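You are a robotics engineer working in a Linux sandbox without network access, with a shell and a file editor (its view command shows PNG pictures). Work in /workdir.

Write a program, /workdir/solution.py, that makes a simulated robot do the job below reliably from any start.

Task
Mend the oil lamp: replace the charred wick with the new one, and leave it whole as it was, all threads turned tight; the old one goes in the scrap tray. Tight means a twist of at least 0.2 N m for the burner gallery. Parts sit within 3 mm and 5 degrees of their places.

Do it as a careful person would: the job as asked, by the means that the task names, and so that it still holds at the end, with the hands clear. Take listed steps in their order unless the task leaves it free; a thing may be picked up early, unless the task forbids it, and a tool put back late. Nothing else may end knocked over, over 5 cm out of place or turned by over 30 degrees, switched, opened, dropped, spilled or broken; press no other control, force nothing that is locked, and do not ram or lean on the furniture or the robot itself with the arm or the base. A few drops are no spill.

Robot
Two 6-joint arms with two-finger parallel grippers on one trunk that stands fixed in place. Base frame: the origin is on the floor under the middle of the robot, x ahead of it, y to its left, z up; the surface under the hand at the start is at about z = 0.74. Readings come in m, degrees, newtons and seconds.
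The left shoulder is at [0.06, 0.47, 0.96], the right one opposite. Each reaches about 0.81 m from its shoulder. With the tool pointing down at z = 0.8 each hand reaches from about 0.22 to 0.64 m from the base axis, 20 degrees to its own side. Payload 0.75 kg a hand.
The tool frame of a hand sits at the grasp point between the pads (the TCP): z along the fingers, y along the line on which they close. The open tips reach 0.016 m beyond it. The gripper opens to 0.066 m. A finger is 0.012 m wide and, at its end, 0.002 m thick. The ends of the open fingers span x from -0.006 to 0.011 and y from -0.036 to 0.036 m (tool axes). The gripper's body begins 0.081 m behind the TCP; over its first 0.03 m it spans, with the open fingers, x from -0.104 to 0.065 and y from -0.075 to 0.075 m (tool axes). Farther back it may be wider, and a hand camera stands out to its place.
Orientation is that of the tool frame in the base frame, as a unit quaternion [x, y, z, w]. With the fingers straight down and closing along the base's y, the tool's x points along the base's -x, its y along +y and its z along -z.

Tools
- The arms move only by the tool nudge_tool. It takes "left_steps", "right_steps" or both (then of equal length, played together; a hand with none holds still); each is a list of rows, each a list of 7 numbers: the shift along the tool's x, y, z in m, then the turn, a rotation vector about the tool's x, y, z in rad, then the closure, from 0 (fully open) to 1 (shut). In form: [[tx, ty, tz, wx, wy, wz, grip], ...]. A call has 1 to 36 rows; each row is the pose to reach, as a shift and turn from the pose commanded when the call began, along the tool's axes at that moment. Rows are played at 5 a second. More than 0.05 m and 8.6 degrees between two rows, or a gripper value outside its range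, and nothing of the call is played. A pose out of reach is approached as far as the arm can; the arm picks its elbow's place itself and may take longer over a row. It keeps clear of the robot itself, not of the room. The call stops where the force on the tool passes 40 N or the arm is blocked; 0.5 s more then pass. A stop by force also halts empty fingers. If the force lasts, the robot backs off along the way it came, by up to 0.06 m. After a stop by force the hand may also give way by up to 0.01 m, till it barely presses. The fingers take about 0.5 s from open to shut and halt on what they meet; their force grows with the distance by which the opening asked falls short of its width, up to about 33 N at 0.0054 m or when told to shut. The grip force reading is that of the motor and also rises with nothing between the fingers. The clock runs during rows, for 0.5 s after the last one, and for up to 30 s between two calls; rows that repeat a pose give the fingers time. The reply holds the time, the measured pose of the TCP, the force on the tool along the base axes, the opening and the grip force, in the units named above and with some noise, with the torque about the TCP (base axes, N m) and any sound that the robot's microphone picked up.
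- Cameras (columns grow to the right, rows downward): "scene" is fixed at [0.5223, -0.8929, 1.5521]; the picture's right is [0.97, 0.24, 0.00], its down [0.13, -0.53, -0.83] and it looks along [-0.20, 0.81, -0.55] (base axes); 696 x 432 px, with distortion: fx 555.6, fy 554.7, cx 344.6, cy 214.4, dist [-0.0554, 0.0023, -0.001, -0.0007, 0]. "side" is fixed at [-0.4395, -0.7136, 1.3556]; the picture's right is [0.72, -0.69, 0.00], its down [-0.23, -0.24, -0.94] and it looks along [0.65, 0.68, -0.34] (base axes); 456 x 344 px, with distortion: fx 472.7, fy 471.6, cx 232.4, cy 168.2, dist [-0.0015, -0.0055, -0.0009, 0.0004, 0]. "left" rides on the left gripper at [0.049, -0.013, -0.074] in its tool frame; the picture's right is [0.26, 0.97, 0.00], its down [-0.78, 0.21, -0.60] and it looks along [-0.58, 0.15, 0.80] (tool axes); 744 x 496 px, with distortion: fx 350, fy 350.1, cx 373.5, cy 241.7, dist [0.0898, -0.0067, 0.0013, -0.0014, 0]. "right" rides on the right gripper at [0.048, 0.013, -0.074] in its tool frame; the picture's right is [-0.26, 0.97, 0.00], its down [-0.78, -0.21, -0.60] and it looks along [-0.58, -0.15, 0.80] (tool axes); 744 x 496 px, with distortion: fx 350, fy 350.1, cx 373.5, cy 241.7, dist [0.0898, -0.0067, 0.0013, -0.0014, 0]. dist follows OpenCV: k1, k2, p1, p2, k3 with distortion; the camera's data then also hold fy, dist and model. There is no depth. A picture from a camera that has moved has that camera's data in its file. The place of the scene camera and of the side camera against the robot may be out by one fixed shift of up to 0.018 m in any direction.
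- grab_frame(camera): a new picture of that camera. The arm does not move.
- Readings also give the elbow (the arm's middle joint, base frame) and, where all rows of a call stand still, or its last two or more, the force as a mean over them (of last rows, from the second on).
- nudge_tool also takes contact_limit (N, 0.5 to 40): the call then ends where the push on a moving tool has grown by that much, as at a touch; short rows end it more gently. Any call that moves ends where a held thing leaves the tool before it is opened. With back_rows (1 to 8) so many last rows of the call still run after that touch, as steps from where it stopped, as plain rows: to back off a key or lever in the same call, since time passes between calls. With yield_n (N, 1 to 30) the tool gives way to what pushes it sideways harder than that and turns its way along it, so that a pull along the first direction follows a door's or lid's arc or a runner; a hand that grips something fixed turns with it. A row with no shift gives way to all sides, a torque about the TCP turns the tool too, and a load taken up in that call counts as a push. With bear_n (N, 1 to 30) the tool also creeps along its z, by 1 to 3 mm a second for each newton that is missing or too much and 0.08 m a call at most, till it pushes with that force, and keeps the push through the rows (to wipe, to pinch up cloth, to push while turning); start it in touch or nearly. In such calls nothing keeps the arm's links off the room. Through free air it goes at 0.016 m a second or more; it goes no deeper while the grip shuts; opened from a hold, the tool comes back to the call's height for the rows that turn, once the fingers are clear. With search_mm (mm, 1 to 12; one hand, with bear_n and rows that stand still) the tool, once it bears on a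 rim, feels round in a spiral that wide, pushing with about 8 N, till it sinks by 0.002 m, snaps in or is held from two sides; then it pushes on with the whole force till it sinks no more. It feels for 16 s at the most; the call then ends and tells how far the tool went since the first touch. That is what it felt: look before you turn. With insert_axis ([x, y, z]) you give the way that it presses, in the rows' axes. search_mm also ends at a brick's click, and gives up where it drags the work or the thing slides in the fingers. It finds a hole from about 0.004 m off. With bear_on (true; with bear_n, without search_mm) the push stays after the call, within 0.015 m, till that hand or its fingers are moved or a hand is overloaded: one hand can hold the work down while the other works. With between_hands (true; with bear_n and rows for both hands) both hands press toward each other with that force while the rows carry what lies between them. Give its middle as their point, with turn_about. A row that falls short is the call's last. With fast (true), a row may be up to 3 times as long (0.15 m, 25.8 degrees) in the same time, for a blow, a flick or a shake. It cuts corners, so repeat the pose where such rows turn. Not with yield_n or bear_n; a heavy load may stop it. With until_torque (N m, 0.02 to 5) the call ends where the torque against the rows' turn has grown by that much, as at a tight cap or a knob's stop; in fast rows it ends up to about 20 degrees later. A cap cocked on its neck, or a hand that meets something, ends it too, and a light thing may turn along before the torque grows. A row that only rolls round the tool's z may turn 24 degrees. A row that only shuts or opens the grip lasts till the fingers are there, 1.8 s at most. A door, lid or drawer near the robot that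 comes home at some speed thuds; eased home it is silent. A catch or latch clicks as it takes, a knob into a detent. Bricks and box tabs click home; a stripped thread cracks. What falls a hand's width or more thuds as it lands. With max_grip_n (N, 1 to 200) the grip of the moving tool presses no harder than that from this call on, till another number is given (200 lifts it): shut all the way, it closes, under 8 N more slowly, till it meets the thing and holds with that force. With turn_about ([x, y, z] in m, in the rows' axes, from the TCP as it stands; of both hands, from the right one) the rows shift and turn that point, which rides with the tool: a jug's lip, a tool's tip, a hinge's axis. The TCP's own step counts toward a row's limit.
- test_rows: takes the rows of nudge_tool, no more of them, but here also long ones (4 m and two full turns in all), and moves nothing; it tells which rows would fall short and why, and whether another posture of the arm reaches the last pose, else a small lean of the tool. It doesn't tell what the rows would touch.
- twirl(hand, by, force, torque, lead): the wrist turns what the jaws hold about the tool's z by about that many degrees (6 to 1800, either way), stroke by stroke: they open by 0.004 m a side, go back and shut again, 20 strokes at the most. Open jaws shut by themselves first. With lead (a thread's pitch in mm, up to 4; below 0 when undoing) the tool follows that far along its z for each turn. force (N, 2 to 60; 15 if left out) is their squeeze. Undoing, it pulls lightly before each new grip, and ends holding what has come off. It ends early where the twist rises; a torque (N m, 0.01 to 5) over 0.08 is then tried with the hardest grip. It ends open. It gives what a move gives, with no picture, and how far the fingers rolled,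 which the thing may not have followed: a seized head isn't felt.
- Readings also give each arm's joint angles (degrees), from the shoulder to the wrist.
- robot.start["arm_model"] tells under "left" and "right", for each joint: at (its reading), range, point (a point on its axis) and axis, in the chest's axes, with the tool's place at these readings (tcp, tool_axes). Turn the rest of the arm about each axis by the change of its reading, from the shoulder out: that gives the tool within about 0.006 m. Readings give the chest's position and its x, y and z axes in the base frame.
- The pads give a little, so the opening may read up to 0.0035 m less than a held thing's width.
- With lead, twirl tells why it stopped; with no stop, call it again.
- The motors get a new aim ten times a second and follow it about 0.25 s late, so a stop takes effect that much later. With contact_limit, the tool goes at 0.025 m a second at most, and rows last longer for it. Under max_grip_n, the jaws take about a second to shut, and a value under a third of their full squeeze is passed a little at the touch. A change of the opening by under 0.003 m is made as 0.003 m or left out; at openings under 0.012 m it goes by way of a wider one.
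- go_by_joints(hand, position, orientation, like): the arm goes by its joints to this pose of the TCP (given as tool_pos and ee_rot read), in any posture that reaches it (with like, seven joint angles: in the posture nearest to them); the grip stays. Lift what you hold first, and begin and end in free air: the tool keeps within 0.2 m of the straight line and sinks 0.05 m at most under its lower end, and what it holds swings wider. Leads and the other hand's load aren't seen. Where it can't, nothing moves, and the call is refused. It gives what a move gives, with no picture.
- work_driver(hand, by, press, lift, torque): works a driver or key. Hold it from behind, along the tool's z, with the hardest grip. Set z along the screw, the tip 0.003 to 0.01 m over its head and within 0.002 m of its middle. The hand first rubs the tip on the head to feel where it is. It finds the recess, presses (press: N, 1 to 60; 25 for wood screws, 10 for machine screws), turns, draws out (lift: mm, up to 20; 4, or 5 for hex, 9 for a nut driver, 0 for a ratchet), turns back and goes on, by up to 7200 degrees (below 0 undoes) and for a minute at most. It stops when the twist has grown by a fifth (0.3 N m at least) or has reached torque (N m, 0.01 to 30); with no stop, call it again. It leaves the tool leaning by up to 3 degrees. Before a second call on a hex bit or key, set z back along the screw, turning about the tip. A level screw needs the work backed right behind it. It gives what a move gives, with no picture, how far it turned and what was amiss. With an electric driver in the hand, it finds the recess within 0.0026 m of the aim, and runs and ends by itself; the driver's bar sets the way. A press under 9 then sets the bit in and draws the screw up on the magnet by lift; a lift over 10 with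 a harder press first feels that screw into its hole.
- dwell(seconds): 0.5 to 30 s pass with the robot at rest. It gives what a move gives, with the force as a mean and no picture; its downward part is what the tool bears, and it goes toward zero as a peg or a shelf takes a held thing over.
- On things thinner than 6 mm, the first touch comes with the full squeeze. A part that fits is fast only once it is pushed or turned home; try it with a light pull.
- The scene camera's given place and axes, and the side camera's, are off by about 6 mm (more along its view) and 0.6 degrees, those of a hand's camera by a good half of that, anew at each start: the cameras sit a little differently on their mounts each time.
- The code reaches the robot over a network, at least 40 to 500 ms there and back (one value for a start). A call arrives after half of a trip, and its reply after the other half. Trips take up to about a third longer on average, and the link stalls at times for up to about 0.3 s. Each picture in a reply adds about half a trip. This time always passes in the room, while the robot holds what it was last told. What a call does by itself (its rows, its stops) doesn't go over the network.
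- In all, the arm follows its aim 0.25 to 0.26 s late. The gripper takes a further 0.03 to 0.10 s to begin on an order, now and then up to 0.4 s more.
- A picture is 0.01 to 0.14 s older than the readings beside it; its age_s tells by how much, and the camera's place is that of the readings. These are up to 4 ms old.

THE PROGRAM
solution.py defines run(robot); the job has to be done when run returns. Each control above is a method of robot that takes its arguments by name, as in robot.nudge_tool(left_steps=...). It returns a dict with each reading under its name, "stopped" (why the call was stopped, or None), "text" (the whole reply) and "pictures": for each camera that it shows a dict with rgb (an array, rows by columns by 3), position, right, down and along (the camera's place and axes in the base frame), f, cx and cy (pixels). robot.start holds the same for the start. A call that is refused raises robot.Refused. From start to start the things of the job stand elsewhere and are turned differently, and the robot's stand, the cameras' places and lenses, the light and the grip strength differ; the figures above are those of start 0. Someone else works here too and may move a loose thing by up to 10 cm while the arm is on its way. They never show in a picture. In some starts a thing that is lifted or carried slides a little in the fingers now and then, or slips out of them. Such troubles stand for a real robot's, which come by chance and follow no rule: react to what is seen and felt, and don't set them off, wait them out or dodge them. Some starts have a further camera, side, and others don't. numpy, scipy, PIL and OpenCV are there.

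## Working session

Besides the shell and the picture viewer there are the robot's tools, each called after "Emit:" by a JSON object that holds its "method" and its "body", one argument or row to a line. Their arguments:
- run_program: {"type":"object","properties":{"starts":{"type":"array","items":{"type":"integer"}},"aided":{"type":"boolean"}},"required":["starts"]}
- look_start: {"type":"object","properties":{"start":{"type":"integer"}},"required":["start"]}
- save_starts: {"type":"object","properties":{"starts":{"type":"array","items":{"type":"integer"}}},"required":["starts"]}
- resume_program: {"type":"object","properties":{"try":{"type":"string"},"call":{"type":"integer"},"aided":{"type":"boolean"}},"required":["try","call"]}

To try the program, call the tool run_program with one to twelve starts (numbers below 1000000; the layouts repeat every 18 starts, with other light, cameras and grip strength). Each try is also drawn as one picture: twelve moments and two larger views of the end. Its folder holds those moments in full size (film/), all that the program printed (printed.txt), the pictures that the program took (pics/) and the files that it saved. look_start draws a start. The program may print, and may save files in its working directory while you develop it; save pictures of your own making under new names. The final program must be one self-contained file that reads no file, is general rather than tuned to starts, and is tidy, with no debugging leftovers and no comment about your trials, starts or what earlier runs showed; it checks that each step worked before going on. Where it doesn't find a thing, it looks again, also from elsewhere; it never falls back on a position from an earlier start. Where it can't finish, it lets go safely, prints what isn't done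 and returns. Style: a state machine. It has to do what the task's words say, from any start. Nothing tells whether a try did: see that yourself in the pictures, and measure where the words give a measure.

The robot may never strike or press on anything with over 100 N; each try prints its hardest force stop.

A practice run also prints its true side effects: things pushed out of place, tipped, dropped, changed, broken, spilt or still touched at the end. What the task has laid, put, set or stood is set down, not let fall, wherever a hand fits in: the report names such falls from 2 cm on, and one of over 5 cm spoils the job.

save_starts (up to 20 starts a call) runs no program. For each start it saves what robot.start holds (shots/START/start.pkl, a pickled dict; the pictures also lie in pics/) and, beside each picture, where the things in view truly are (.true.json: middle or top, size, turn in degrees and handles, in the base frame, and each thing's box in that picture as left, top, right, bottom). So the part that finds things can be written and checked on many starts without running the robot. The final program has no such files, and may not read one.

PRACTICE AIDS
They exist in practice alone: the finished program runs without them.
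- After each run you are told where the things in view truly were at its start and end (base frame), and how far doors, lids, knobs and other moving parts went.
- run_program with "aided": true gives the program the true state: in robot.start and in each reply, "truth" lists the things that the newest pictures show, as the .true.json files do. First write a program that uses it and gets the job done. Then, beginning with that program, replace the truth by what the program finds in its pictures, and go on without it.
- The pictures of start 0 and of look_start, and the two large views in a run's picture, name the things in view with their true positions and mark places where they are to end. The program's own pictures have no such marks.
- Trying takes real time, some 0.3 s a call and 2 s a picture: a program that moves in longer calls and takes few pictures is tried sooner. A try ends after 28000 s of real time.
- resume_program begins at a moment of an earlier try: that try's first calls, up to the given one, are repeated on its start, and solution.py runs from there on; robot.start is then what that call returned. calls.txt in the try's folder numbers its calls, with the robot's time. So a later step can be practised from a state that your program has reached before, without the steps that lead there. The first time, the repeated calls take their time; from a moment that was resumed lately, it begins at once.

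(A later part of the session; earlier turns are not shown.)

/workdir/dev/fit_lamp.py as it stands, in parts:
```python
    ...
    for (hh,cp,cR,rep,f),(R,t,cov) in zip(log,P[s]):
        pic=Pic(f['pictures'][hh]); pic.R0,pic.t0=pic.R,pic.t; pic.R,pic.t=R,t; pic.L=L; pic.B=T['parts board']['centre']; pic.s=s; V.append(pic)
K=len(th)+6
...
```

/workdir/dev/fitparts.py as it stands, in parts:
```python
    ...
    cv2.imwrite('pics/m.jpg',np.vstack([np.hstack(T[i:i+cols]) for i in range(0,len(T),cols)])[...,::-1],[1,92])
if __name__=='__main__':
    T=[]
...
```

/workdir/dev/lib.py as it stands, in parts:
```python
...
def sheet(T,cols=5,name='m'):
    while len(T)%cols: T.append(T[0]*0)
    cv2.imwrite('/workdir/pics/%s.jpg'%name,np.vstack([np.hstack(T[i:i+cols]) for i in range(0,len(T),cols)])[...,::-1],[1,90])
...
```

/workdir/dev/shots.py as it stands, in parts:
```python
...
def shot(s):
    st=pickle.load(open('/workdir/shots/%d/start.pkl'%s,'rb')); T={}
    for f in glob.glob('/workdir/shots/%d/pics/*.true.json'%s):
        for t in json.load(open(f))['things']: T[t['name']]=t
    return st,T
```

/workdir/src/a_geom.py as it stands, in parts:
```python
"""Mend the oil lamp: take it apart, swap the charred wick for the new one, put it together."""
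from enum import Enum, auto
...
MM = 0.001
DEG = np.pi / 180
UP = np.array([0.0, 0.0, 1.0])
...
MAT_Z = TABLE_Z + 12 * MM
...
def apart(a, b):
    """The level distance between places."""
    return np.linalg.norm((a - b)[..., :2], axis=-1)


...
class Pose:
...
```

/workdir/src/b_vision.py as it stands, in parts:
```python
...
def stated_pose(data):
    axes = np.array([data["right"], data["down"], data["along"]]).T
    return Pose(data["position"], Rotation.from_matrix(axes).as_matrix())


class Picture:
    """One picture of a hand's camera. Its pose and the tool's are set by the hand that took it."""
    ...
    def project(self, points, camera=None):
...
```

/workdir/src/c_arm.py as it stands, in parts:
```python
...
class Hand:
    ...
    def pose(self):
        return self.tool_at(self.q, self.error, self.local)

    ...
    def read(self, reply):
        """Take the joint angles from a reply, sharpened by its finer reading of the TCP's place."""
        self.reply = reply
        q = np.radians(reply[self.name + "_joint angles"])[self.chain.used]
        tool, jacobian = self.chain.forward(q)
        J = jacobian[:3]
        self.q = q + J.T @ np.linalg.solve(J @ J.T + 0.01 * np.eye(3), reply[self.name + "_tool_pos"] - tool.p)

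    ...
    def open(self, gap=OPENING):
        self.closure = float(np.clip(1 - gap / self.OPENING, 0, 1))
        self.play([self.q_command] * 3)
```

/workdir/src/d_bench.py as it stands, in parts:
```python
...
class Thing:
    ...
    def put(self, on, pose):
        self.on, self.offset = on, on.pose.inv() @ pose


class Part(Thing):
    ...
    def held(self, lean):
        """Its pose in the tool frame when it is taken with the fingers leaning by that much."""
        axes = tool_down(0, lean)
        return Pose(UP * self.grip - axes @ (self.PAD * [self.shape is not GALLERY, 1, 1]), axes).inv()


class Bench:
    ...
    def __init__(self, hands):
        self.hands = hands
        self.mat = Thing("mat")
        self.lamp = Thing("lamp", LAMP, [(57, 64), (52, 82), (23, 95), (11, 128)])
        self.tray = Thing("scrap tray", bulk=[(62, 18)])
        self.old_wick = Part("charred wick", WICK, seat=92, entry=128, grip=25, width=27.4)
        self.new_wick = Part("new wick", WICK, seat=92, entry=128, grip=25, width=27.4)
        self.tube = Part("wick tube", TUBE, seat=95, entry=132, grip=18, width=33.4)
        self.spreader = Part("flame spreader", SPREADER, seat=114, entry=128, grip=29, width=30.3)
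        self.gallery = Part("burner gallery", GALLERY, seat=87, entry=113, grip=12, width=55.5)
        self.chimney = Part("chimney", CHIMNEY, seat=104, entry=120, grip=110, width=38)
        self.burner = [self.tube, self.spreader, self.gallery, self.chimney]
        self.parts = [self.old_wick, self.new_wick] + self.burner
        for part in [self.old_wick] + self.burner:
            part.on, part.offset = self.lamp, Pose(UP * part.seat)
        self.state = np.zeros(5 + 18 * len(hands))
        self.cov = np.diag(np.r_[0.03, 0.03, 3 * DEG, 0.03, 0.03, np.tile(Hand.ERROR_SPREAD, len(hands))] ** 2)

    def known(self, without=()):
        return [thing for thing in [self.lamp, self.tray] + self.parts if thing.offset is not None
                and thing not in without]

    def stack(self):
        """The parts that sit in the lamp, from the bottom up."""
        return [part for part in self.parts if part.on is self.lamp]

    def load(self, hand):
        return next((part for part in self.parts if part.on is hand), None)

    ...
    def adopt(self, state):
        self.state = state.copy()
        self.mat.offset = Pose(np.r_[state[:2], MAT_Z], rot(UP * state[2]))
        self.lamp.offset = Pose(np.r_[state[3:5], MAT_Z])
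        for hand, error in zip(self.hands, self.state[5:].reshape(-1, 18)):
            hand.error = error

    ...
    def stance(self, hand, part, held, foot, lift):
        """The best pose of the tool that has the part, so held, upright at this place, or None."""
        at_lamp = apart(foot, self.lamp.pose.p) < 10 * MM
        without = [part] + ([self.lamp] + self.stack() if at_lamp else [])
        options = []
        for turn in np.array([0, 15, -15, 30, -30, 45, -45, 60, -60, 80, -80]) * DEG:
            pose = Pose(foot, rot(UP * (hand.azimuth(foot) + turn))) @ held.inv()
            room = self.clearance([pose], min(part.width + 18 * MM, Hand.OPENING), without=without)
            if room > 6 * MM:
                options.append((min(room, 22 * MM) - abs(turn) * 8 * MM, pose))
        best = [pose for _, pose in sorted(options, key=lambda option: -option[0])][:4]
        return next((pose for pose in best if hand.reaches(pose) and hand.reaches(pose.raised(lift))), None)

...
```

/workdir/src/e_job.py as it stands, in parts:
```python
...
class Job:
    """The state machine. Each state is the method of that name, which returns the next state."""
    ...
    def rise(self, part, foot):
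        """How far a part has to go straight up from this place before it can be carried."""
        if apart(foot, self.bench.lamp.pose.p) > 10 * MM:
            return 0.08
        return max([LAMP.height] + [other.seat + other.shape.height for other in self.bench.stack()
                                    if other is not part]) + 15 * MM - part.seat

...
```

```bash
cd /workdir && ls runs | tail -3; cat dev/lib.py dev/shots.py; grep -v truth runs/013_start0/log.txt | sed 's/  */ /g; s/\[ /[/g' | cut -c1-175 | sed -n 140,260p
```

```text
011_start0
012_start0
013_start0
"""offline helpers"""
import pickle,json,glob,numpy as np,cv2,os,sys,time
exec(''.join(open(f).read() for f in sorted(glob.glob('/workdir/src/*.py'))))
np.set_printoptions(precision=2,suppress=True,linewidth=200,floatmode='fixed',sign=' ')
def rundir(r): return glob.glob('/workdir/runs/%s*'%r)[0]
def pic_data(r,n,cam=None):
    d=rundir(r); calls=[int(l.split()[0]) for l in open(d+'/calls.txt') if 'grab_frame' in l]
    fs=sorted((f for f in glob.glob(d+'/pics/*.png') if not os.path.basename(f).startswith('000')),key=lambda f:int(os.path.basename(f).split('_')[0]))
    b=fs[calls.index(n)][:-4]; d=json.load(open(b+'.json')); d['rgb']=cv2.imread(b+'.png')[...,::-1].copy(); return d
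def load(r): return pickle.load(open(rundir(r)+'/log.pkl','rb'))
def snap_pic(r,s):
    p=Picture(pic_data(r,s['n'],s['hand']),s['gain']); p.pose=Pose(*s['pose']); p.tool=Pose(*s['tool']); p.mask_fingers(p.tool.inv()@p.pose,s['gap']); return p
def sheet(T,cols=5,name='m'):
    while len(T)%cols: T.append(T[0]*0)
    cv2.imwrite('/workdir/pics/%s.jpg'%name,np.vstack([np.hstack(T[i:i+cols]) for i in range(0,len(T),cols)])[...,::-1],[1,90])
none=lambda p,e:np.zeros(len(p),bool)
def tile(p,pts,tag,size=320,dots=True,pad=12):
    uv=p.project(pts); uv=uv[p.inside(uv)]; c=(uv.min(0)+uv.max(0))/2; half=int(np.ptp(uv,axis=0).max()/2+pad); k=size/2/half
    M=np.array([[-k,0,size/2+k*c[0]],[0,-k,size/2+k*c[1]]]); im=cv2.warpAffine((255*np.clip(p.rgb/255,0,1)**0.8).astype(np.uint8),M,(size,size),flags=cv2.INTER_CUBIC)
    if dots:
        for u,v in uv@M[:,:2].T+M[:,2]: cv2.circle(im,(int(u*16),int(v*16)),12,(255,0,255),-1,cv2.LINE_AA,4)
    cv2.putText(im,tag,(3,14),0,0.5,(255,255,0)); return im
import pickle,json,glob,numpy as np,cv2
def load_src(n=9):
    import glob; return ''.join(open(f).read() for f in sorted(glob.glob('/workdir/src/*.py'))[:n])
def shot(s):
    st=pickle.load(open('/workdir/shots/%d/start.pkl'%s,'rb')); T={}
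    for f in glob.glob('/workdir/shots/%d/pics/*.true.json'%s):
        for t in json.load(open(f))['things']: T[t['name']]=t
    return st,T
113 230 go z 184.9 off [0.15 -0.14 0.62] 0.19 W [0.04 0.16 -3.15 -0.08 -0.07 0.02] gap 30.3 
114 230 cal ok mat 60/61 lamp 107/116 sur 0 dlamp [0.06 -0.42] local [0.06 0.04 -0.01] lamp-mat [40.20 -0.30] n 1 err 
114 230 fit flame spreader q 0.91 d [0.55 -0.17 0.12] axis [0.24 0.12] rel lamp [0.36 0.23 147.96] in tool [2.01 0.30 37.15] err [-0.64 0.23 -0.04] tilt 0
114 230 fit flame spreader q 0.91 d [0.48 -0.24 0.10] axis [0.41 0.26] rel lamp [0.29 0.16 147.94] in tool [2.00 0.20 37.16] err [-0.71 0.16 -0.06] tilt 0
114 230 == set_down flame spreader left lean 0 -> mat
115 235 go z 62.0 off [0.16 1.38 -0.14] 0.25 W [0.43 -1.40 1.74 0.09 0.07 -0.03] gap 30.3 
116 235 cal ok mat 58/66 lamp 23/33 sur 1 dlamp [0.12 0.01] local [-0.00 0.04 -0.13] lamp-mat [40.22 -0.20] n 1 err 
116 235 fit flame spreader q 0.88 d [0.06 -0.10 -0.04] axis [-0.28 -0.22] rel lamp [-70.68 -105.47 24.38] in tool [1.91 0.36 37.19] err [0.32 -0.47 0.38] tilt 0
116 235 fit flame spreader q 0.88 d [0.07 -0.11 -0.05] axis [-0.30 -0.22] rel lamp [-70.66 -105.47 24.38] in tool [1.91 0.37 37.20] err [0.34 -0.47 0.38] tilt 0
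117 238 go z 41.8 off [0.64 1.57 -0.38] 0.27 W [0.71 -1.16 1.41 0.10 0.06 -0.03] gap 30.3 
118 239 go z 39.3 off [-0.14 0.58 -0.27] 0.04 W [0.25 -0.70 1.51 0.11 0.03 -0.03] gap 30.3 
119 240 go z 37.4 off [0.36 0.93 0.13] 0.22 W [0.89 -0.97 1.45 0.07 0.00 0.01] gap 30.3 
120 242 go z 37.1 off [1.16 1.06 2.11] 0.10 W [-2.25 5.16 4.69 0.20 0.07 -0.04] gap 30.3 
121 244 go z 37.1 off [1.74 1.31 4.37] 0.28 W [-0.41 1.49 13.13 0.09 0.11 0.02] gap 30.3 
121 244 lower -> True
122 245 go z 37.2 off [-0.06 -0.08 0.11] 0.09 W [-1.30 1.80 -0.50 -0.09 -0.05 0.01] gap 30.3 
124 248 go z 63.0 off [0.88 0.71 0.11] 0.14 W [0.34 -0.65 -2.36 -0.02 0.01 0.04] gap 44.2 
126 249 cal ok mat 71/94 lamp 6/6 sur 1 dlamp [-0.03 -0.10] local [0.06 0.14 -0.08] lamp-mat [40.22 -0.29] n 1 err 
126 249 fit flame spreader q 0.86 d [-0.47 1.48 -0.07] axis [-0.01 -0.00] rel lamp [-69.78 -106.41 -0.07] err [0.22 -0.41 -0.07] tilt 0
126 249 == choose left lean 0 -> mat
126 249 == grasp wick tube left lean 0 -> mat
127 254 go z 162.0 off [0.21 0.13 0.01] 0.36 W [0.75 -1.15 1.71 0.06 0.04 -0.01] gap 66.0 
128 254 cal ok mat 128/129 lamp 138/151 sur 1 dlamp [0.11 -0.00] local [-0.15 -0.07 -0.05] lamp-mat [40.34 -0.30] n 1 err 
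128 254 fit wick tube q 0.72 d [0.32 0.55 -0.17] axis [0.09 -0.04] rel lamp [0.32 0.55 94.83] err [0.32 0.55 -0.17] tilt 0
130 258 go z 148.1 off [-0.36 -0.49 0.15] 0.28 W [0.81 -0.80 1.81 0.10 0.02 -0.04] gap 51.0 
131 260 go z 134.4 off [-0.17 -0.87 -0.47] 0.38 W [0.50 -0.68 2.12 0.07 0.06 0.04] gap 51.0 
132 262 go z 122.1 off [0.29 -0.31 0.27] 0.18 W [1.11 -0.62 1.93 0.06 0.10 -0.03] gap 51.0 
132 262 lower -> False
133 264 shut gap 33.4 grip 33.0 W [1.50 -0.51 7.48 0.12 0.13 -0.05]
133 264 == lift wick tube left lean 0 -> mat
134 265 go z 121.0 off [0.01 -0.14 0.10] 0.01 W [2.20 -1.50 0.90 0.06 -0.04 0.02] gap 33.4 
135 267 go z 124.6 off [0.08 -0.59 -0.35] 0.23 W [0.08 -0.05 -3.10 -0.10 -0.06 0.00] gap 33.4 
136 269 go z 173.0 off [-1.59 -0.43 0.14] 0.18 W [-0.12 0.27 -3.32 -0.10 -0.08 0.02] gap 33.4 
137 269 cal ok mat 58/58 lamp 111/117 sur 0 dlamp [0.01 0.09] local [0.04 -0.01 -0.06] lamp-mat [40.34 -0.20] n 1 err 
137 269 fit wick tube q 0.68 d [0.98 -0.15 -0.72] axis [-0.20 -0.13] rel lamp [-0.38 1.62 146.47] in tool [1.26 0.63 26.79] err [0.62 -0.38 -0.53] tilt 0
137 269 fit wick tube q 0.69 d [1.00 -0.15 -0.73] axis [-0.23 -0.15] rel lamp [-0.36 1.63 146.45] in tool [1.25 0.65 26.80] err [0.64 -0.37 -0.55] tilt 0
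137 269 == set_down wick tube left lean 0 -> mat
138 275 go z 51.5 off [0.14 0.00 -0.33] 0.38 W [0.72 -0.71 1.46 0.02 0.02 -0.03] gap 33.4 
139 275 cal ok mat 16/16 lamp 120/126 sur 1 dlamp [-0.02 0.23] local [0.07 -0.11 0.14] lamp-mat [40.23 -0.08] n 1 err 
139 275 fit wick tube q 0.74 d [0.04 -0.04 -0.06] axis [0.13 0.23] rel lamp [62.08 119.21 24.94] in tool [1.23 0.68 26.85] err [-0.92 0.21 -0.06] tilt 0
139 275 fit wick tube q 0.74 d [0.03 -0.04 -0.06] axis [0.15 0.22] rel lamp [62.07 119.22 24.94] in tool [1.24 0.67 26.84] err [-0.93 0.22 -0.06] tilt 0
140 278 go z 31.0 off [-0.06 -0.62 -0.81] 0.39 W [0.78 -0.04 1.41 0.07 0.06 -0.02] gap 33.4 
141 279 go z 28.9 off [0.04 0.01 0.08] 0.06 W [0.13 -0.14 1.75 0.09 0.12 0.01] gap 33.4 
142 280 go z 27.4 off [-0.36 -0.36 0.75] 0.16 W [0.12 0.08 1.67 0.01 0.09 -0.02] gap 33.4 
143 282 go z 26.2 off [0.10 -0.53 1.79] 0.21 W [-0.60 1.03 6.70 0.09 -0.05 -0.03] gap 33.4 
143 282 lower -> True
144 283 go z 26.2 off [-0.31 -0.20 -0.01] 0.12 W [-2.10 1.60 -1.40 -0.08 -0.11 -0.01] gap 33.4 
146 287 go z 61.2 off [0.90 -0.91 -0.23] 0.21 W [-0.70 0.37 -2.64 -0.04 -0.08 0.00] gap 47.5 
148 288 cal ok mat 117/117 lamp 250/285 sur 3 dlamp [-0.20 -0.06] local [0.13 0.16 0.30] lamp-mat [40.13 -0.26] n 1 err 
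148 288 fit wick tube q 0.83 d [-0.57 1.70 -0.56] axis [-0.05 -0.07] rel lamp [61.41 119.11 -0.56] err [-0.59 0.11 -0.56] tilt 0
148 288 == choose left lean 0 -> mat
148 288 == grasp charred wick left lean 0 -> mat
149 293 go z 163.4 off [0.22 -0.34 1.37] 0.16 W [0.53 -0.99 1.88 0.09 0.06 0.00] gap 65.5 
150 293 cal ok mat 129/130 lamp 139/153 sur 1 dlamp [0.08 0.09] local [-0.16 -0.01 -0.12] lamp-mat [40.18 -0.23] n 1 err 
150 293 fit charred wick q 0.64 d [-0.69 0.82 0.03] axis [-0.04 0.03] rel lamp [-0.69 0.82 92.03] err [-0.69 -0.18 0.03] tilt 0
152 297 go z 161.0 off [-0.38 -1.23 -1.00] 0.17 W [3.30 -4.63 -0.78 -0.08 -0.07 0.03] gap 45.4 
153 298 go z 161.1 off [-0.08 -0.75 0.10] 0.10 W [0.72 -1.16 -0.28 0.00 0.03 -0.01] gap 45.4 
154 300 go z 149.8 off [-0.01 -0.20 0.37] 0.17 W [0.59 -1.15 2.15 0.07 0.06 -0.02] gap 45.4 
155 302 go z 136.8 off [-0.09 1.30 -0.92] 0.09 W [0.77 -0.84 1.99 0.06 0.05 0.02] gap 45.4 
156 304 go z 126.2 off [-0.23 0.01 0.19] 0.11 W [0.94 -0.81 1.94 0.09 0.03 0.02] gap 45.4 
156 304 lower -> False
157 306 shut gap 27.4 grip 32.6 W [1.58 -0.64 8.64 0.32 -0.01 0.03]
157 306 == lift charred wick left lean 0 -> mat
158 307 go z 126.0 off [-0.26 -0.43 0.09] 0.12 W [-0.90 0.80 -1.40 -0.04 -0.08 -0.01] gap 27.4 
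159 308 go z 129.3 off [0.06 -0.18 -0.77] 0.16 W [-0.03 -0.01 -3.47 -0.06 -0.08 -0.01] gap 27.4 
160 311 go z 177.0 off [-0.28 -0.59 0.10] 0.18 W [-0.52 0.25 -3.03 -0.11 -0.05 -0.01] gap 27.4 
161 311 cal ok mat 54/54 lamp 104/111 sur 0 dlamp [0.07 -0.05] local [0.05 0.01 -0.05] lamp-mat [40.25 -0.28] n 1 err 
161 311 fit charred wick q 0.72 d [0.26 0.29 0.07] axis [0.64 -0.51] rel lamp [-1.33 1.57 143.34] in tool [1.95 0.39 33.82] err [-1.33 0.57 0.34] tilt 0
161 311 fit charred wick q 0.69 d [0.21 0.32 -0.38] axis [1.47 -1.05] rel lamp [-1.39 1.60 142.90] in tool [2.02 0.37 34.27] err [-1.39 0.60 -0.10] tilt 0
161 311 == set_down charred wick left lean 0 -> mat
161 311 !! Trouble('no place to put down the charred wick')
161 311 == recover charred wick left lean 0 -> mat
161 311 == finish charred wick left lean 0 -> mat
163 316 go z 239.5 off [-0.71 -1.59 0.13] 0.11 W [-0.34 0.20 -2.60 -0.10 -0.06 -0.02] gap 66.0 
164 321 go z 317.8 off [0.03 -2.16 -2.24] 0.90 W [3.81 -1.13 1.69 -0.02 -0.13 0.02] gap 66.0 
```

```bash
cd /workdir; python3 -c "
import pickle
s=pickle.load(open('shots/0/start.pkl','rb'))
import pprint
pprint.pprint(s['arm_model'],width=200)
"; cat shots/0/pics/000_scene.true.json | head -120 | tr -d '\n ' 
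```

```text
{'left': {'at': [26.19, 2.31, 0.01, 87.66, -0.02, 90.69, 26.13],
          'axis': [[0.0, 0.0, -1.0], [0.4414, 0.8973, 0.0], [0.0, 0.0, 0.0], [0.4414, 0.8973, 0.0], [-0.8973, 0.4414, -0.0005], [0.4414, 0.8973, 0.0004], [0.0102, -0.0055, 0.9999]],
          'point': [[0.06, 0.47, -0.0481], [0.06, 0.47, 0.0], [0.06, 0.47, 0.0], [0.1242, 0.4384, 0.2974], [0.3037, 0.3501, 0.2974], [0.3934, 0.306, 0.2975], [0.3924, 0.3066, 0.1928]],
          'range': [[-175.0, 175.0], [-104.0, 70.0], [0.0, 0.0], [2.0, 178.0], [-175.0, 175.0], [-105.0, 126.0], [-175.0, 175.0]],
          'slides': [False, False, False, False, False, False, False],
          'tcp': [0.3915, 0.3071, 0.0978],
          'tool_axes': [[-1.0, 0.0002, 0.0094], [0.0003, 1.0, 0.0055], [-0.0094, 0.0055, -0.9999]]},
 'right': {'at': [61.71, 25.16, 0.0, 55.33, -0.08, 100.27, 61.65],
           'axis': [[0.0, 0.0, 1.0], [-0.8806, 0.4739, 0.0], [0.0, 0.0, 0.0], [-0.8806, 0.4739, 0.0], [0.4673, 0.8685, 0.1653], [-0.8805, 0.4741, -0.0013], [-0.0051, -0.0123, -0.9999]],
           'point': [[0.06, -0.47, -0.048], [0.06, -0.47, 0.0], [0.06, -0.47, 0.0], [0.146, -0.3102, 0.2462], [0.2394, -0.1365, 0.2793], [0.2862, -0.0497, 0.2958], [0.2856, -0.051, 0.1911]],
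           'range': [[-175.0, 175.0], [-104.0, 70.0], [0.0, 0.0], [2.0, 178.0], [-175.0, 175.0], [-105.0, 126.0], [-175.0, 175.0]],
           'slides': [False, False, False, False, False, False, False],
           'tcp': [0.2852, -0.0521, 0.0961],
           'tool_axes': [[-1.0, 0.0, 0.0043], [-0.0001, 0.9999, -0.0123], [-0.0043, -0.0123, -0.9999]]}}
{"time_s":0.0,"things":[{"name":"newwick","centre":[0.366,0.013,0.772],"size":[0.04,0.04,0.04],"yaw":107.0,"tilt":0,"foot_top_z":[0.752,0.792],"box":[366,268,386,292]},{"name":"wicktube","centre":[0.36,0.125,0.862],"size":[0.042,0.042,0.031],"yaw":-90.0,"tilt":0,"foot_top_z":[0.847,0.878],"box":[377,209,392,222]},{"name":"flamespreader","centre":[0.36,0.125,0.882],"size":[0.032,0.032,0.032],"yaw":-90.0,"tilt":0,"foot_top_z":[0.866,0.898],"box":[378,198,392,211]},{"name":"lampchimney","centre":[0.36,0.125,0.926],"size":[0.058,0.058,0.14],"yaw":-90.0,"tilt":0,"foot_top_z":[0.856,0.996],"box":[372,159,398,223]},{"name":"burnergallery","centre":[0.36,0.125,0.856],"size":[0.058,0.058,0.033],"yaw":-90.0,"tilt":0,"foot_top_z":[0.839,0.872],"box":[371,207,397,232]},{"name":"charredwick","centre":[0.36,0.125,0.864],"size":[0.04,0.04,0.04],"yaw":-90.0,"tilt":0,"foot_top_z":[0.844,0.884],"box":[378,206,392,214]},{"name":"lampscrap","top":[0.39,-0.125,0.756],"size":[0.104,0.084],"yaw":-90.0},{"name":"oillamp","centre":[0.36,0.125,0.816],"size":[0.113,0.113,0.128],"yaw":-90.0,"tilt":0,"foot_top_z":[0.752,0.88],"box":[359,224,408,270]},{"name":"scraptray","centre":[0.39,-0.125,0.761],"size":[0.11,0.09,0.018],"yaw":-90.0,"tilt":0,"foot_top_z":[0.752,0.77],"box":[347,305,402,356]},{"name":"leaflet","centre":[0.589,0.157,0.873],"size":[0.42,0.193,0.265],"yaw":-89.0,"tilt":0,"foot_top_z":[0.74,1.005],"box":[432,126,533,337]},{"name":"partsboard","centre":[0.32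,0.125,0.746],"size":[0.66,0.3,0.012],"yaw":-90.0,"tilt":0,"foot_top_z":[0.74,0.752],"box":[255,178,443,375]}]}
```

View /workdir/start0/pics/000_scene.png

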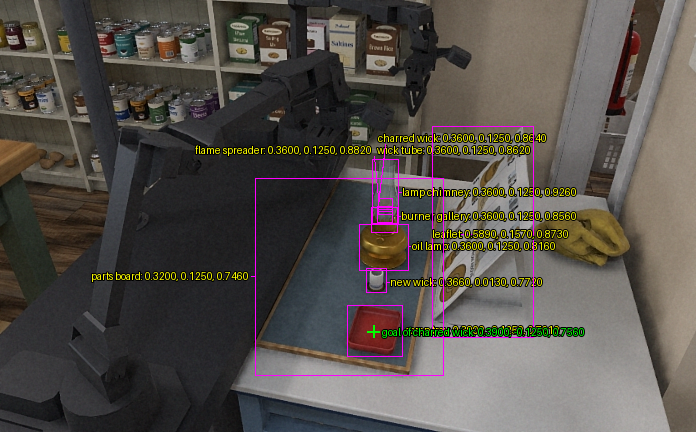

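```bash
cd /workdir && cat > dev/plan.py <<'EOF'
exec(open('/workdir/dev/lib.py').read()); exec(open('/workdir/dev/shots.py').read())
class Fake:
    Refused=KeyError
    def __init__(s,st): s.start=st
def job_for(s):
    st,T=shot(s); j=Job(Fake(st)); b=j.bench
    L=T['oil lamp']['centre']; B=T['parts board']['centre']
    b.adopt(np.r_[B[:2],0,L[:2],b.state[5:]])
    b.tray.put(b.mat,Pose(np.r_[T['scrap tray']['centre'][:2],MAT_Z])); b.new_wick.put(b.mat,Pose(np.r_[T['new wick']['centre'][:2],MAT_Z]))
    return j,b
if __name__=='__main__':
  for s in range(18):
    j,b=job_for(s); out=[]
    for p in b.burner: p.on=p.offset=None
    for name,foot in (('lamp',b.lamp.pose.p+UP*.092),('new',b.new_wick.pose.p),('tray',b.tray.pose.p+UP*.004)):
        part=b.new_wick if name=='new' else b.old_wick
        for h in j.hands:
            ok=[l for l in (0,10,20,28,36,45) if b.stance(h,part,part.held(l*DEG),foot,j.rise(part,foot))]
            out.append('%s %s:%s'%(name,h.name[0],'%d-%d'%(ok[0],ok[-1]) if ok else '-'))
    print(s,b.lamp.pose.p[:2],b.new_wick.pose.p[:2],b.tray.pose.p[:2],out,[h.chain.shoulder[:3] for h in j.hands][0])
EOF
python3 dev/plan.py
```

```text
0 [ 0.36  0.12] [ 0.37  0.01] [ 0.39 -0.12] ['lamp l:0-45', 'lamp r:28-45', 'new l:0-28', 'new r:0-36', 'tray l:-', 'tray r:-'] [ 0.06  0.47  0.96]
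1 [ 0.36  0.12] [ 0.39 -0.02] [ 0.39 -0.12] ['lamp l:0-45', 'lamp r:28-45', 'new l:10-45', 'new r:0-45', 'tray l:-', 'tray r:-'] [ 0.06  0.47  0.96]
2 [ 0.36  0.12] [ 0.29 -0.01] [ 0.39 -0.12] ['lamp l:0-45', 'lamp r:28-45', 'new l:-', 'new r:10-36', 'tray l:-', 'tray r:-'] [ 0.06  0.47  0.96]
3 [ 0.36  0.12] [ 0.32  0.00] [ 0.35 -0.10] ['lamp l:0-45', 'lamp r:28-45', 'new l:0-10', 'new r:0-36', 'tray l:-', 'tray r:-'] [ 0.06  0.47  0.96]
4 [ 0.46  0.12] [ 0.39  0.01] [ 0.41 -0.09] ['lamp l:0-45', 'lamp r:45-45', 'new l:0-45', 'new r:0-45', 'tray l:-', 'tray r:-'] [ 0.06  0.47  0.96]
5 [ 0.36  0.12] [ 0.34  0.00] [ 0.39 -0.12] ['lamp l:0-45', 'lamp r:28-45', 'new l:0-10', 'new r:0-36', 'tray l:-', 'tray r:-'] [ 0.06  0.47  0.96]
6 [ 0.41  0.03] [ 0.33 -0.09] [ 0.35 -0.22] ['lamp l:0-45', 'lamp r:10-45', 'new l:10-10', 'new r:0-36', 'tray l:-', 'tray r:-'] [ 0.06  0.47  0.96]
7 [ 0.36  0.12] [ 0.40  0.00] [ 0.39 -0.12] ['lamp l:0-45', 'lamp r:28-45', 'new l:0-45', 'new r:0-45', 'tray l:-', 'tray r:-'] [ 0.06  0.47  0.96]
8 [ 0.41  0.17] [ 0.36  0.02] [ 0.44 -0.08] ['lamp l:0-45', 'lamp r:45-45', 'new l:0-28', 'new r:0-36', 'tray l:-', 'tray r:-'] [ 0.06  0.47  0.96]
9 [ 0.36  0.12] [ 0.30  0.01] [ 0.35 -0.11] ['lamp l:0-45', 'lamp r:28-45', 'new l:0-0', 'new r:0-36', 'tray l:-', 'tray r:-'] [ 0.06  0.47  0.96]
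10 [ 0.36  0.12] [ 0.28  0.02] [ 0.39 -0.12] ['lamp l:0-45', 'lamp r:28-45', 'new l:-', 'new r:36-45', 'tray l:-', 'tray r:-'] [ 0.06  0.47  0.96]
11 [ 0.41  0.12] [ 0.34  0.01] [ 0.36 -0.10] ['lamp l:0-45', 'lamp r:36-45', 'new l:0-10', 'new r:0-36', 'tray l:-', 'tray r:-'] [ 0.06  0.47  0.96]
12 [ 0.36  0.12] [ 0.29 -0.01] [ 0.39 -0.12] ['lamp l:0-45', 'lamp r:28-45', 'new l:-', 'new r:10-36', 'tray l:-', 'tray r:-'] [ 0.06  0.47  0.96]
13 [ 0.36  0.12] [ 0.34 -0.01] [ 0.39 -0.12] ['lamp l:0-45', 'lamp r:28-45', 'new l:0-10', 'new r:0-36', 'tray l:-', 'tray r:-'] [ 0.06  0.47  0.96]
14 [ 0.41  0.12] [ 0.40 -0.02] [ 0.44 -0.12] ['lamp l:0-45', 'lamp r:36-45', 'new l:10-45', 'new r:0-45', 'tray l:-', 'tray r:-'] [ 0.06  0.47  0.96]
15 [ 0.36  0.12] [ 0.36 -0.02] [ 0.39 -0.12] ['lamp l:0-45', 'lamp r:28-45', 'new l:0-28', 'new r:0-36', 'tray l:-', 'tray r:-'] [ 0.06  0.47  0.96]
16 [ 0.41  0.07] [ 0.34 -0.05] [ 0.44 -0.13] ['lamp l:0-45', 'lamp r:20-45', 'new l:10-10', 'new r:0-36', 'tray l:-', 'tray r:-'] [ 0.06  0.47  0.96]
17 [ 0.41  0.17] [ 0.39  0.03] [ 0.44 -0.08] ['lamp l:0-45', 'lamp r:45-45', 'new l:0-45', 'new r:10-45', 'tray l:-', 'tray r:-'] [ 0.06  0.47  0.96]
```

```bash
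cd /workdir && python3 - <<'EOF'
import re
p='src/d_bench.py'; s=open(p).read()
s=s.replace("""        at_lamp = apart(foot, self.lamp.pose.p) < 10 * MM
        without = [part] + ([self.lamp] + self.stack() if at_lamp else [])
""","""        without = [part] + [thing for thing in self.known() if apart(foot, thing.pose.p) < 15 * MM]
""")
open(p,'w').write(s)
EOF
python3 dev/plan.py
```

```text
0 [ 0.36  0.12] [ 0.37  0.01] [ 0.39 -0.12] ['lamp l:0-45', 'lamp r:28-45', 'new l:0-28', 'new r:0-36', 'tray l:28-45', 'tray r:0-45'] [ 0.06  0.47  0.96]
1 [ 0.36  0.12] [ 0.39 -0.02] [ 0.39 -0.12] ['lamp l:0-45', 'lamp r:28-45', 'new l:10-45', 'new r:0-45', 'tray l:28-45', 'tray r:0-45'] [ 0.06  0.47  0.96]
2 [ 0.36  0.12] [ 0.29 -0.01] [ 0.39 -0.12] ['lamp l:0-45', 'lamp r:28-45', 'new l:-', 'new r:10-36', 'tray l:28-45', 'tray r:0-45'] [ 0.06  0.47  0.96]
3 [ 0.36  0.12] [ 0.32  0.00] [ 0.35 -0.10] ['lamp l:0-45', 'lamp r:28-45', 'new l:0-10', 'new r:0-36', 'tray l:20-36', 'tray r:0-45'] [ 0.06  0.47  0.96]
4 [ 0.46  0.12] [ 0.39  0.01] [ 0.41 -0.09] ['lamp l:0-45', 'lamp r:45-45', 'new l:0-45', 'new r:0-45', 'tray l:20-45', 'tray r:0-36'] [ 0.06  0.47  0.96]
5 [ 0.36  0.12] [ 0.34  0.00] [ 0.39 -0.12] ['lamp l:0-45', 'lamp r:28-45', 'new l:0-10', 'new r:0-36', 'tray l:36-45', 'tray r:0-45'] [ 0.06  0.47  0.96]
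6 [ 0.41  0.03] [ 0.33 -0.09] [ 0.35 -0.22] ['lamp l:0-45', 'lamp r:10-45', 'new l:10-10', 'new r:0-36', 'tray l:-', 'tray r:0-45'] [ 0.06  0.47  0.96]
7 [ 0.36  0.12] [ 0.40  0.00] [ 0.39 -0.12] ['lamp l:0-45', 'lamp r:28-45', 'new l:0-45', 'new r:0-45', 'tray l:28-45', 'tray r:0-45'] [ 0.06  0.47  0.96]
8 [ 0.41  0.17] [ 0.36  0.02] [ 0.44 -0.08] ['lamp l:0-45', 'lamp r:45-45', 'new l:0-28', 'new r:0-36', 'tray l:36-45', 'tray r:0-45'] [ 0.06  0.47  0.96]
9 [ 0.36  0.12] [ 0.30  0.01] [ 0.35 -0.11] ['lamp l:0-45', 'lamp r:28-45', 'new l:0-0', 'new r:0-36', 'tray l:20-36', 'tray r:0-45'] [ 0.06  0.47  0.96]
10 [ 0.36  0.12] [ 0.28  0.02] [ 0.39 -0.12] ['lamp l:0-45', 'lamp r:28-45', 'new l:-', 'new r:36-45', 'tray l:28-45', 'tray r:0-45'] [ 0.06  0.47  0.96]
11 [ 0.41  0.12] [ 0.34  0.01] [ 0.36 -0.10] ['lamp l:0-45', 'lamp r:36-45', 'new l:0-10', 'new r:0-36', 'tray l:20-20', 'tray r:0-45'] [ 0.06  0.47  0.96]
12 [ 0.36  0.12] [ 0.29 -0.01] [ 0.39 -0.12] ['lamp l:0-45', 'lamp r:28-45', 'new l:-', 'new r:10-36', 'tray l:28-45', 'tray r:0-45'] [ 0.06  0.47  0.96]
13 [ 0.36  0.12] [ 0.34 -0.01] [ 0.39 -0.12] ['lamp l:0-45', 'lamp r:28-45', 'new l:0-10', 'new r:0-36', 'tray l:36-36', 'tray r:0-45'] [ 0.06  0.47  0.96]
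14 [ 0.41  0.12] [ 0.40 -0.02] [ 0.44 -0.12] ['lamp l:0-45', 'lamp r:36-45', 'new l:10-45', 'new r:0-45', 'tray l:-', 'tray r:0-36'] [ 0.06  0.47  0.96]
15 [ 0.36  0.12] [ 0.36 -0.02] [ 0.39 -0.12] ['lamp l:0-45', 'lamp r:28-45', 'new l:0-28', 'new r:0-36', 'tray l:36-36', 'tray r:0-45'] [ 0.06  0.47  0.96]
16 [ 0.41  0.07] [ 0.34 -0.05] [ 0.44 -0.13] ['lamp l:0-45', 'lamp r:20-45', 'new l:10-10', 'new r:0-36', 'tray l:-', 'tray r:0-36'] [ 0.06  0.47  0.96]
17 [ 0.41  0.17] [ 0.39  0.03] [ 0.44 -0.08] ['lamp l:0-45', 'lamp r:45-45', 'new l:0-45', 'new r:10-45', 'tray l:28-45', 'tray r:0-45'] [ 0.06  0.47  0.96]
```

```bash
cd /workdir && ls runs/013_start0 runs/013_start0/film; python3 -c "
import cv2,numpy as np
a=cv2.imread('shots/10/pics/000_scene.png'); import os
print(os.listdir('shots/10/pics'))
b=cv2.imread('shots/0/pics/000_side.png')
a=cv2.resize(a,None,fx=1.6,fy=1.6,interpolation=cv2.INTER_CUBIC); b=cv2.resize(b,(int(456*a.shape[0]/344),a.shape[0]),interpolation=cv2.INTER_CUBIC)
im=np.hstack([a,b]); im=(255*(im/255.)**0.6).astype('uint8')
cv2.imwrite('pics/m.jpg',im)"
```

```text
runs/013_start0:
calls.txt
film
film.png
log.pkl
log.txt
pics
printed.txt
solution.py

runs/013_start0/film:
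00_0s.png
01_23s.png
02_39s.png
03_61s.png
04_80s.png
05_98s.png
06_123s.png
07_158s.png
08_195s.png
09_230s.png
10_275s.png
11_321s.png
['000_scene.png', '000_left.json', '000_left.png', '000_side.true.json', '000_scene.json', '000_scene.true.json', '000_right.true.json', '000_right.png', '000_left.true.json', '000_side.json', '000_right.json', '000_side.png']
```

View /workdir/pics/m.jpg

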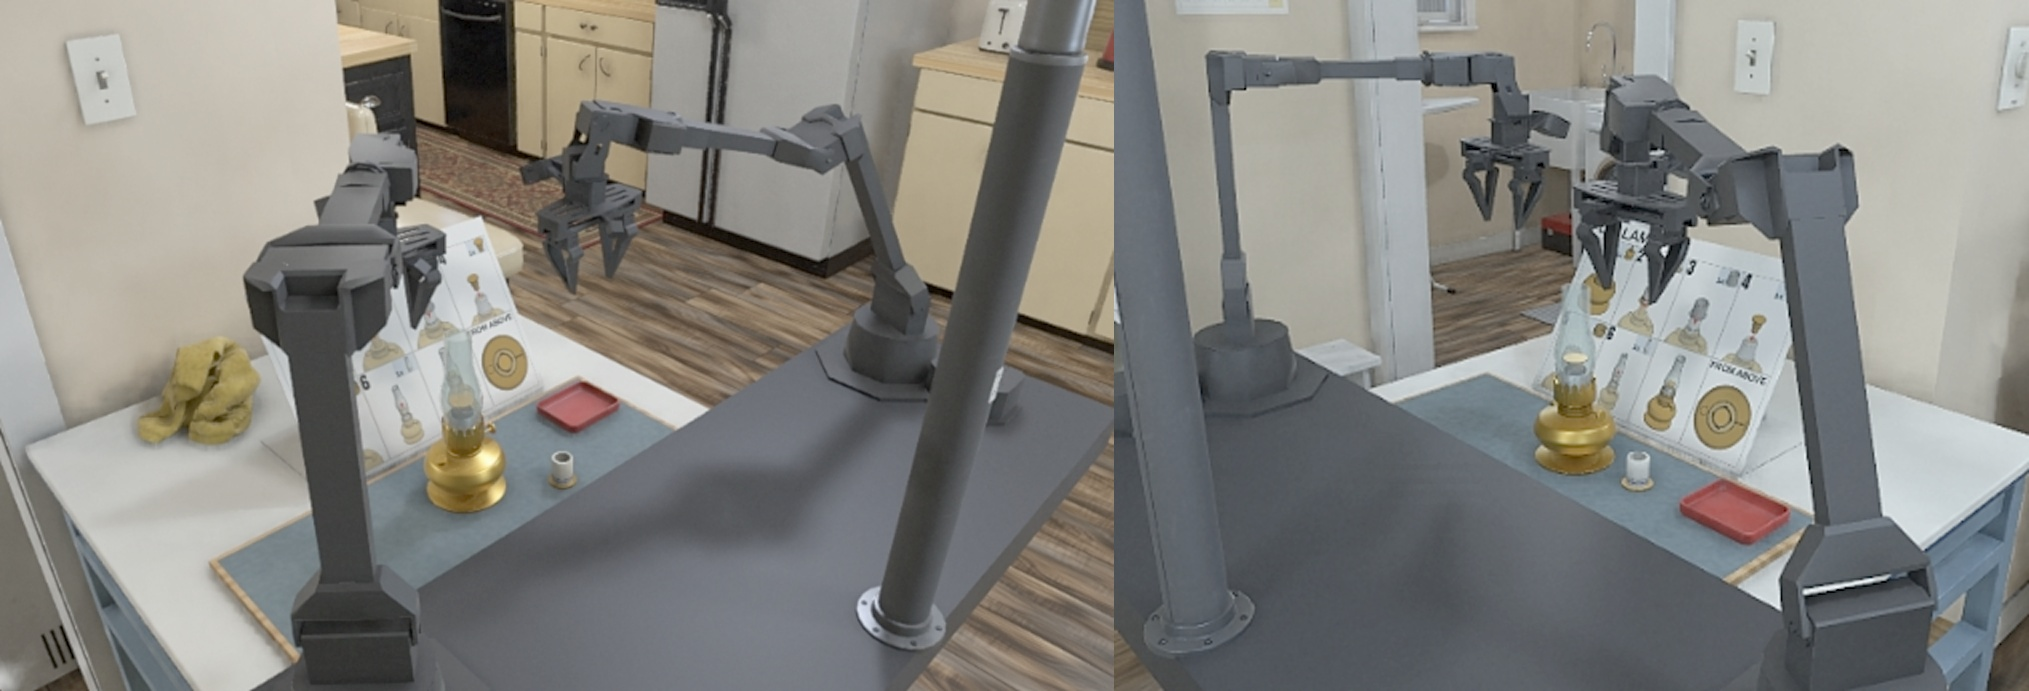

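```bash
cd /workdir && cat > /tmp/t.py <<'EOF'
exec(open('/workdir/dev/lib.py').read()); exec(open('/workdir/dev/shots.py').read())
T=[]
for s,cam in ((10,'scene'),(10,'side'),(0,'scene'),(0,'side')):
    st,_=shot(s); d=st['pictures'][cam]; p=Picture(d,np.ones(3)); p.pose=stated_pose(d); print(st['chest position'],p.pose.p)
    im=cv2.resize((255*(d['rgb']/255.)**0.6).astype('uint8'),None,fx=2,fy=2,interpolation=cv2.INTER_CUBIC)
    for (x,z),c in (((0.16,0.833),(255,0,0)),((0.18,0.833),(0,255,0)),((0.2,0.833),(255,255,0))):
        for u,v in p.project(np.c_[np.full(40,x),np.linspace(-0.6,0.6,40),np.full(40,z)])*2+0.5: cv2.circle(im,(int(u),int(v)),2,c,-1)
    T.append(cv2.resize(im,(900,600)))
sheet(T,2)
EOF
python3 /tmp/t.py
```

```text
[-0.0001, 0.0002, 0.96] [-0.43  0.71  1.54]
[-0.0001, 0.0002, 0.96] [-0.28 -0.52  1.10]
[-0.0, 0.0001, 0.96] [ 0.52 -0.89  1.55]
[-0.0, 0.0001, 0.96] [-0.44 -0.71  1.36]
```

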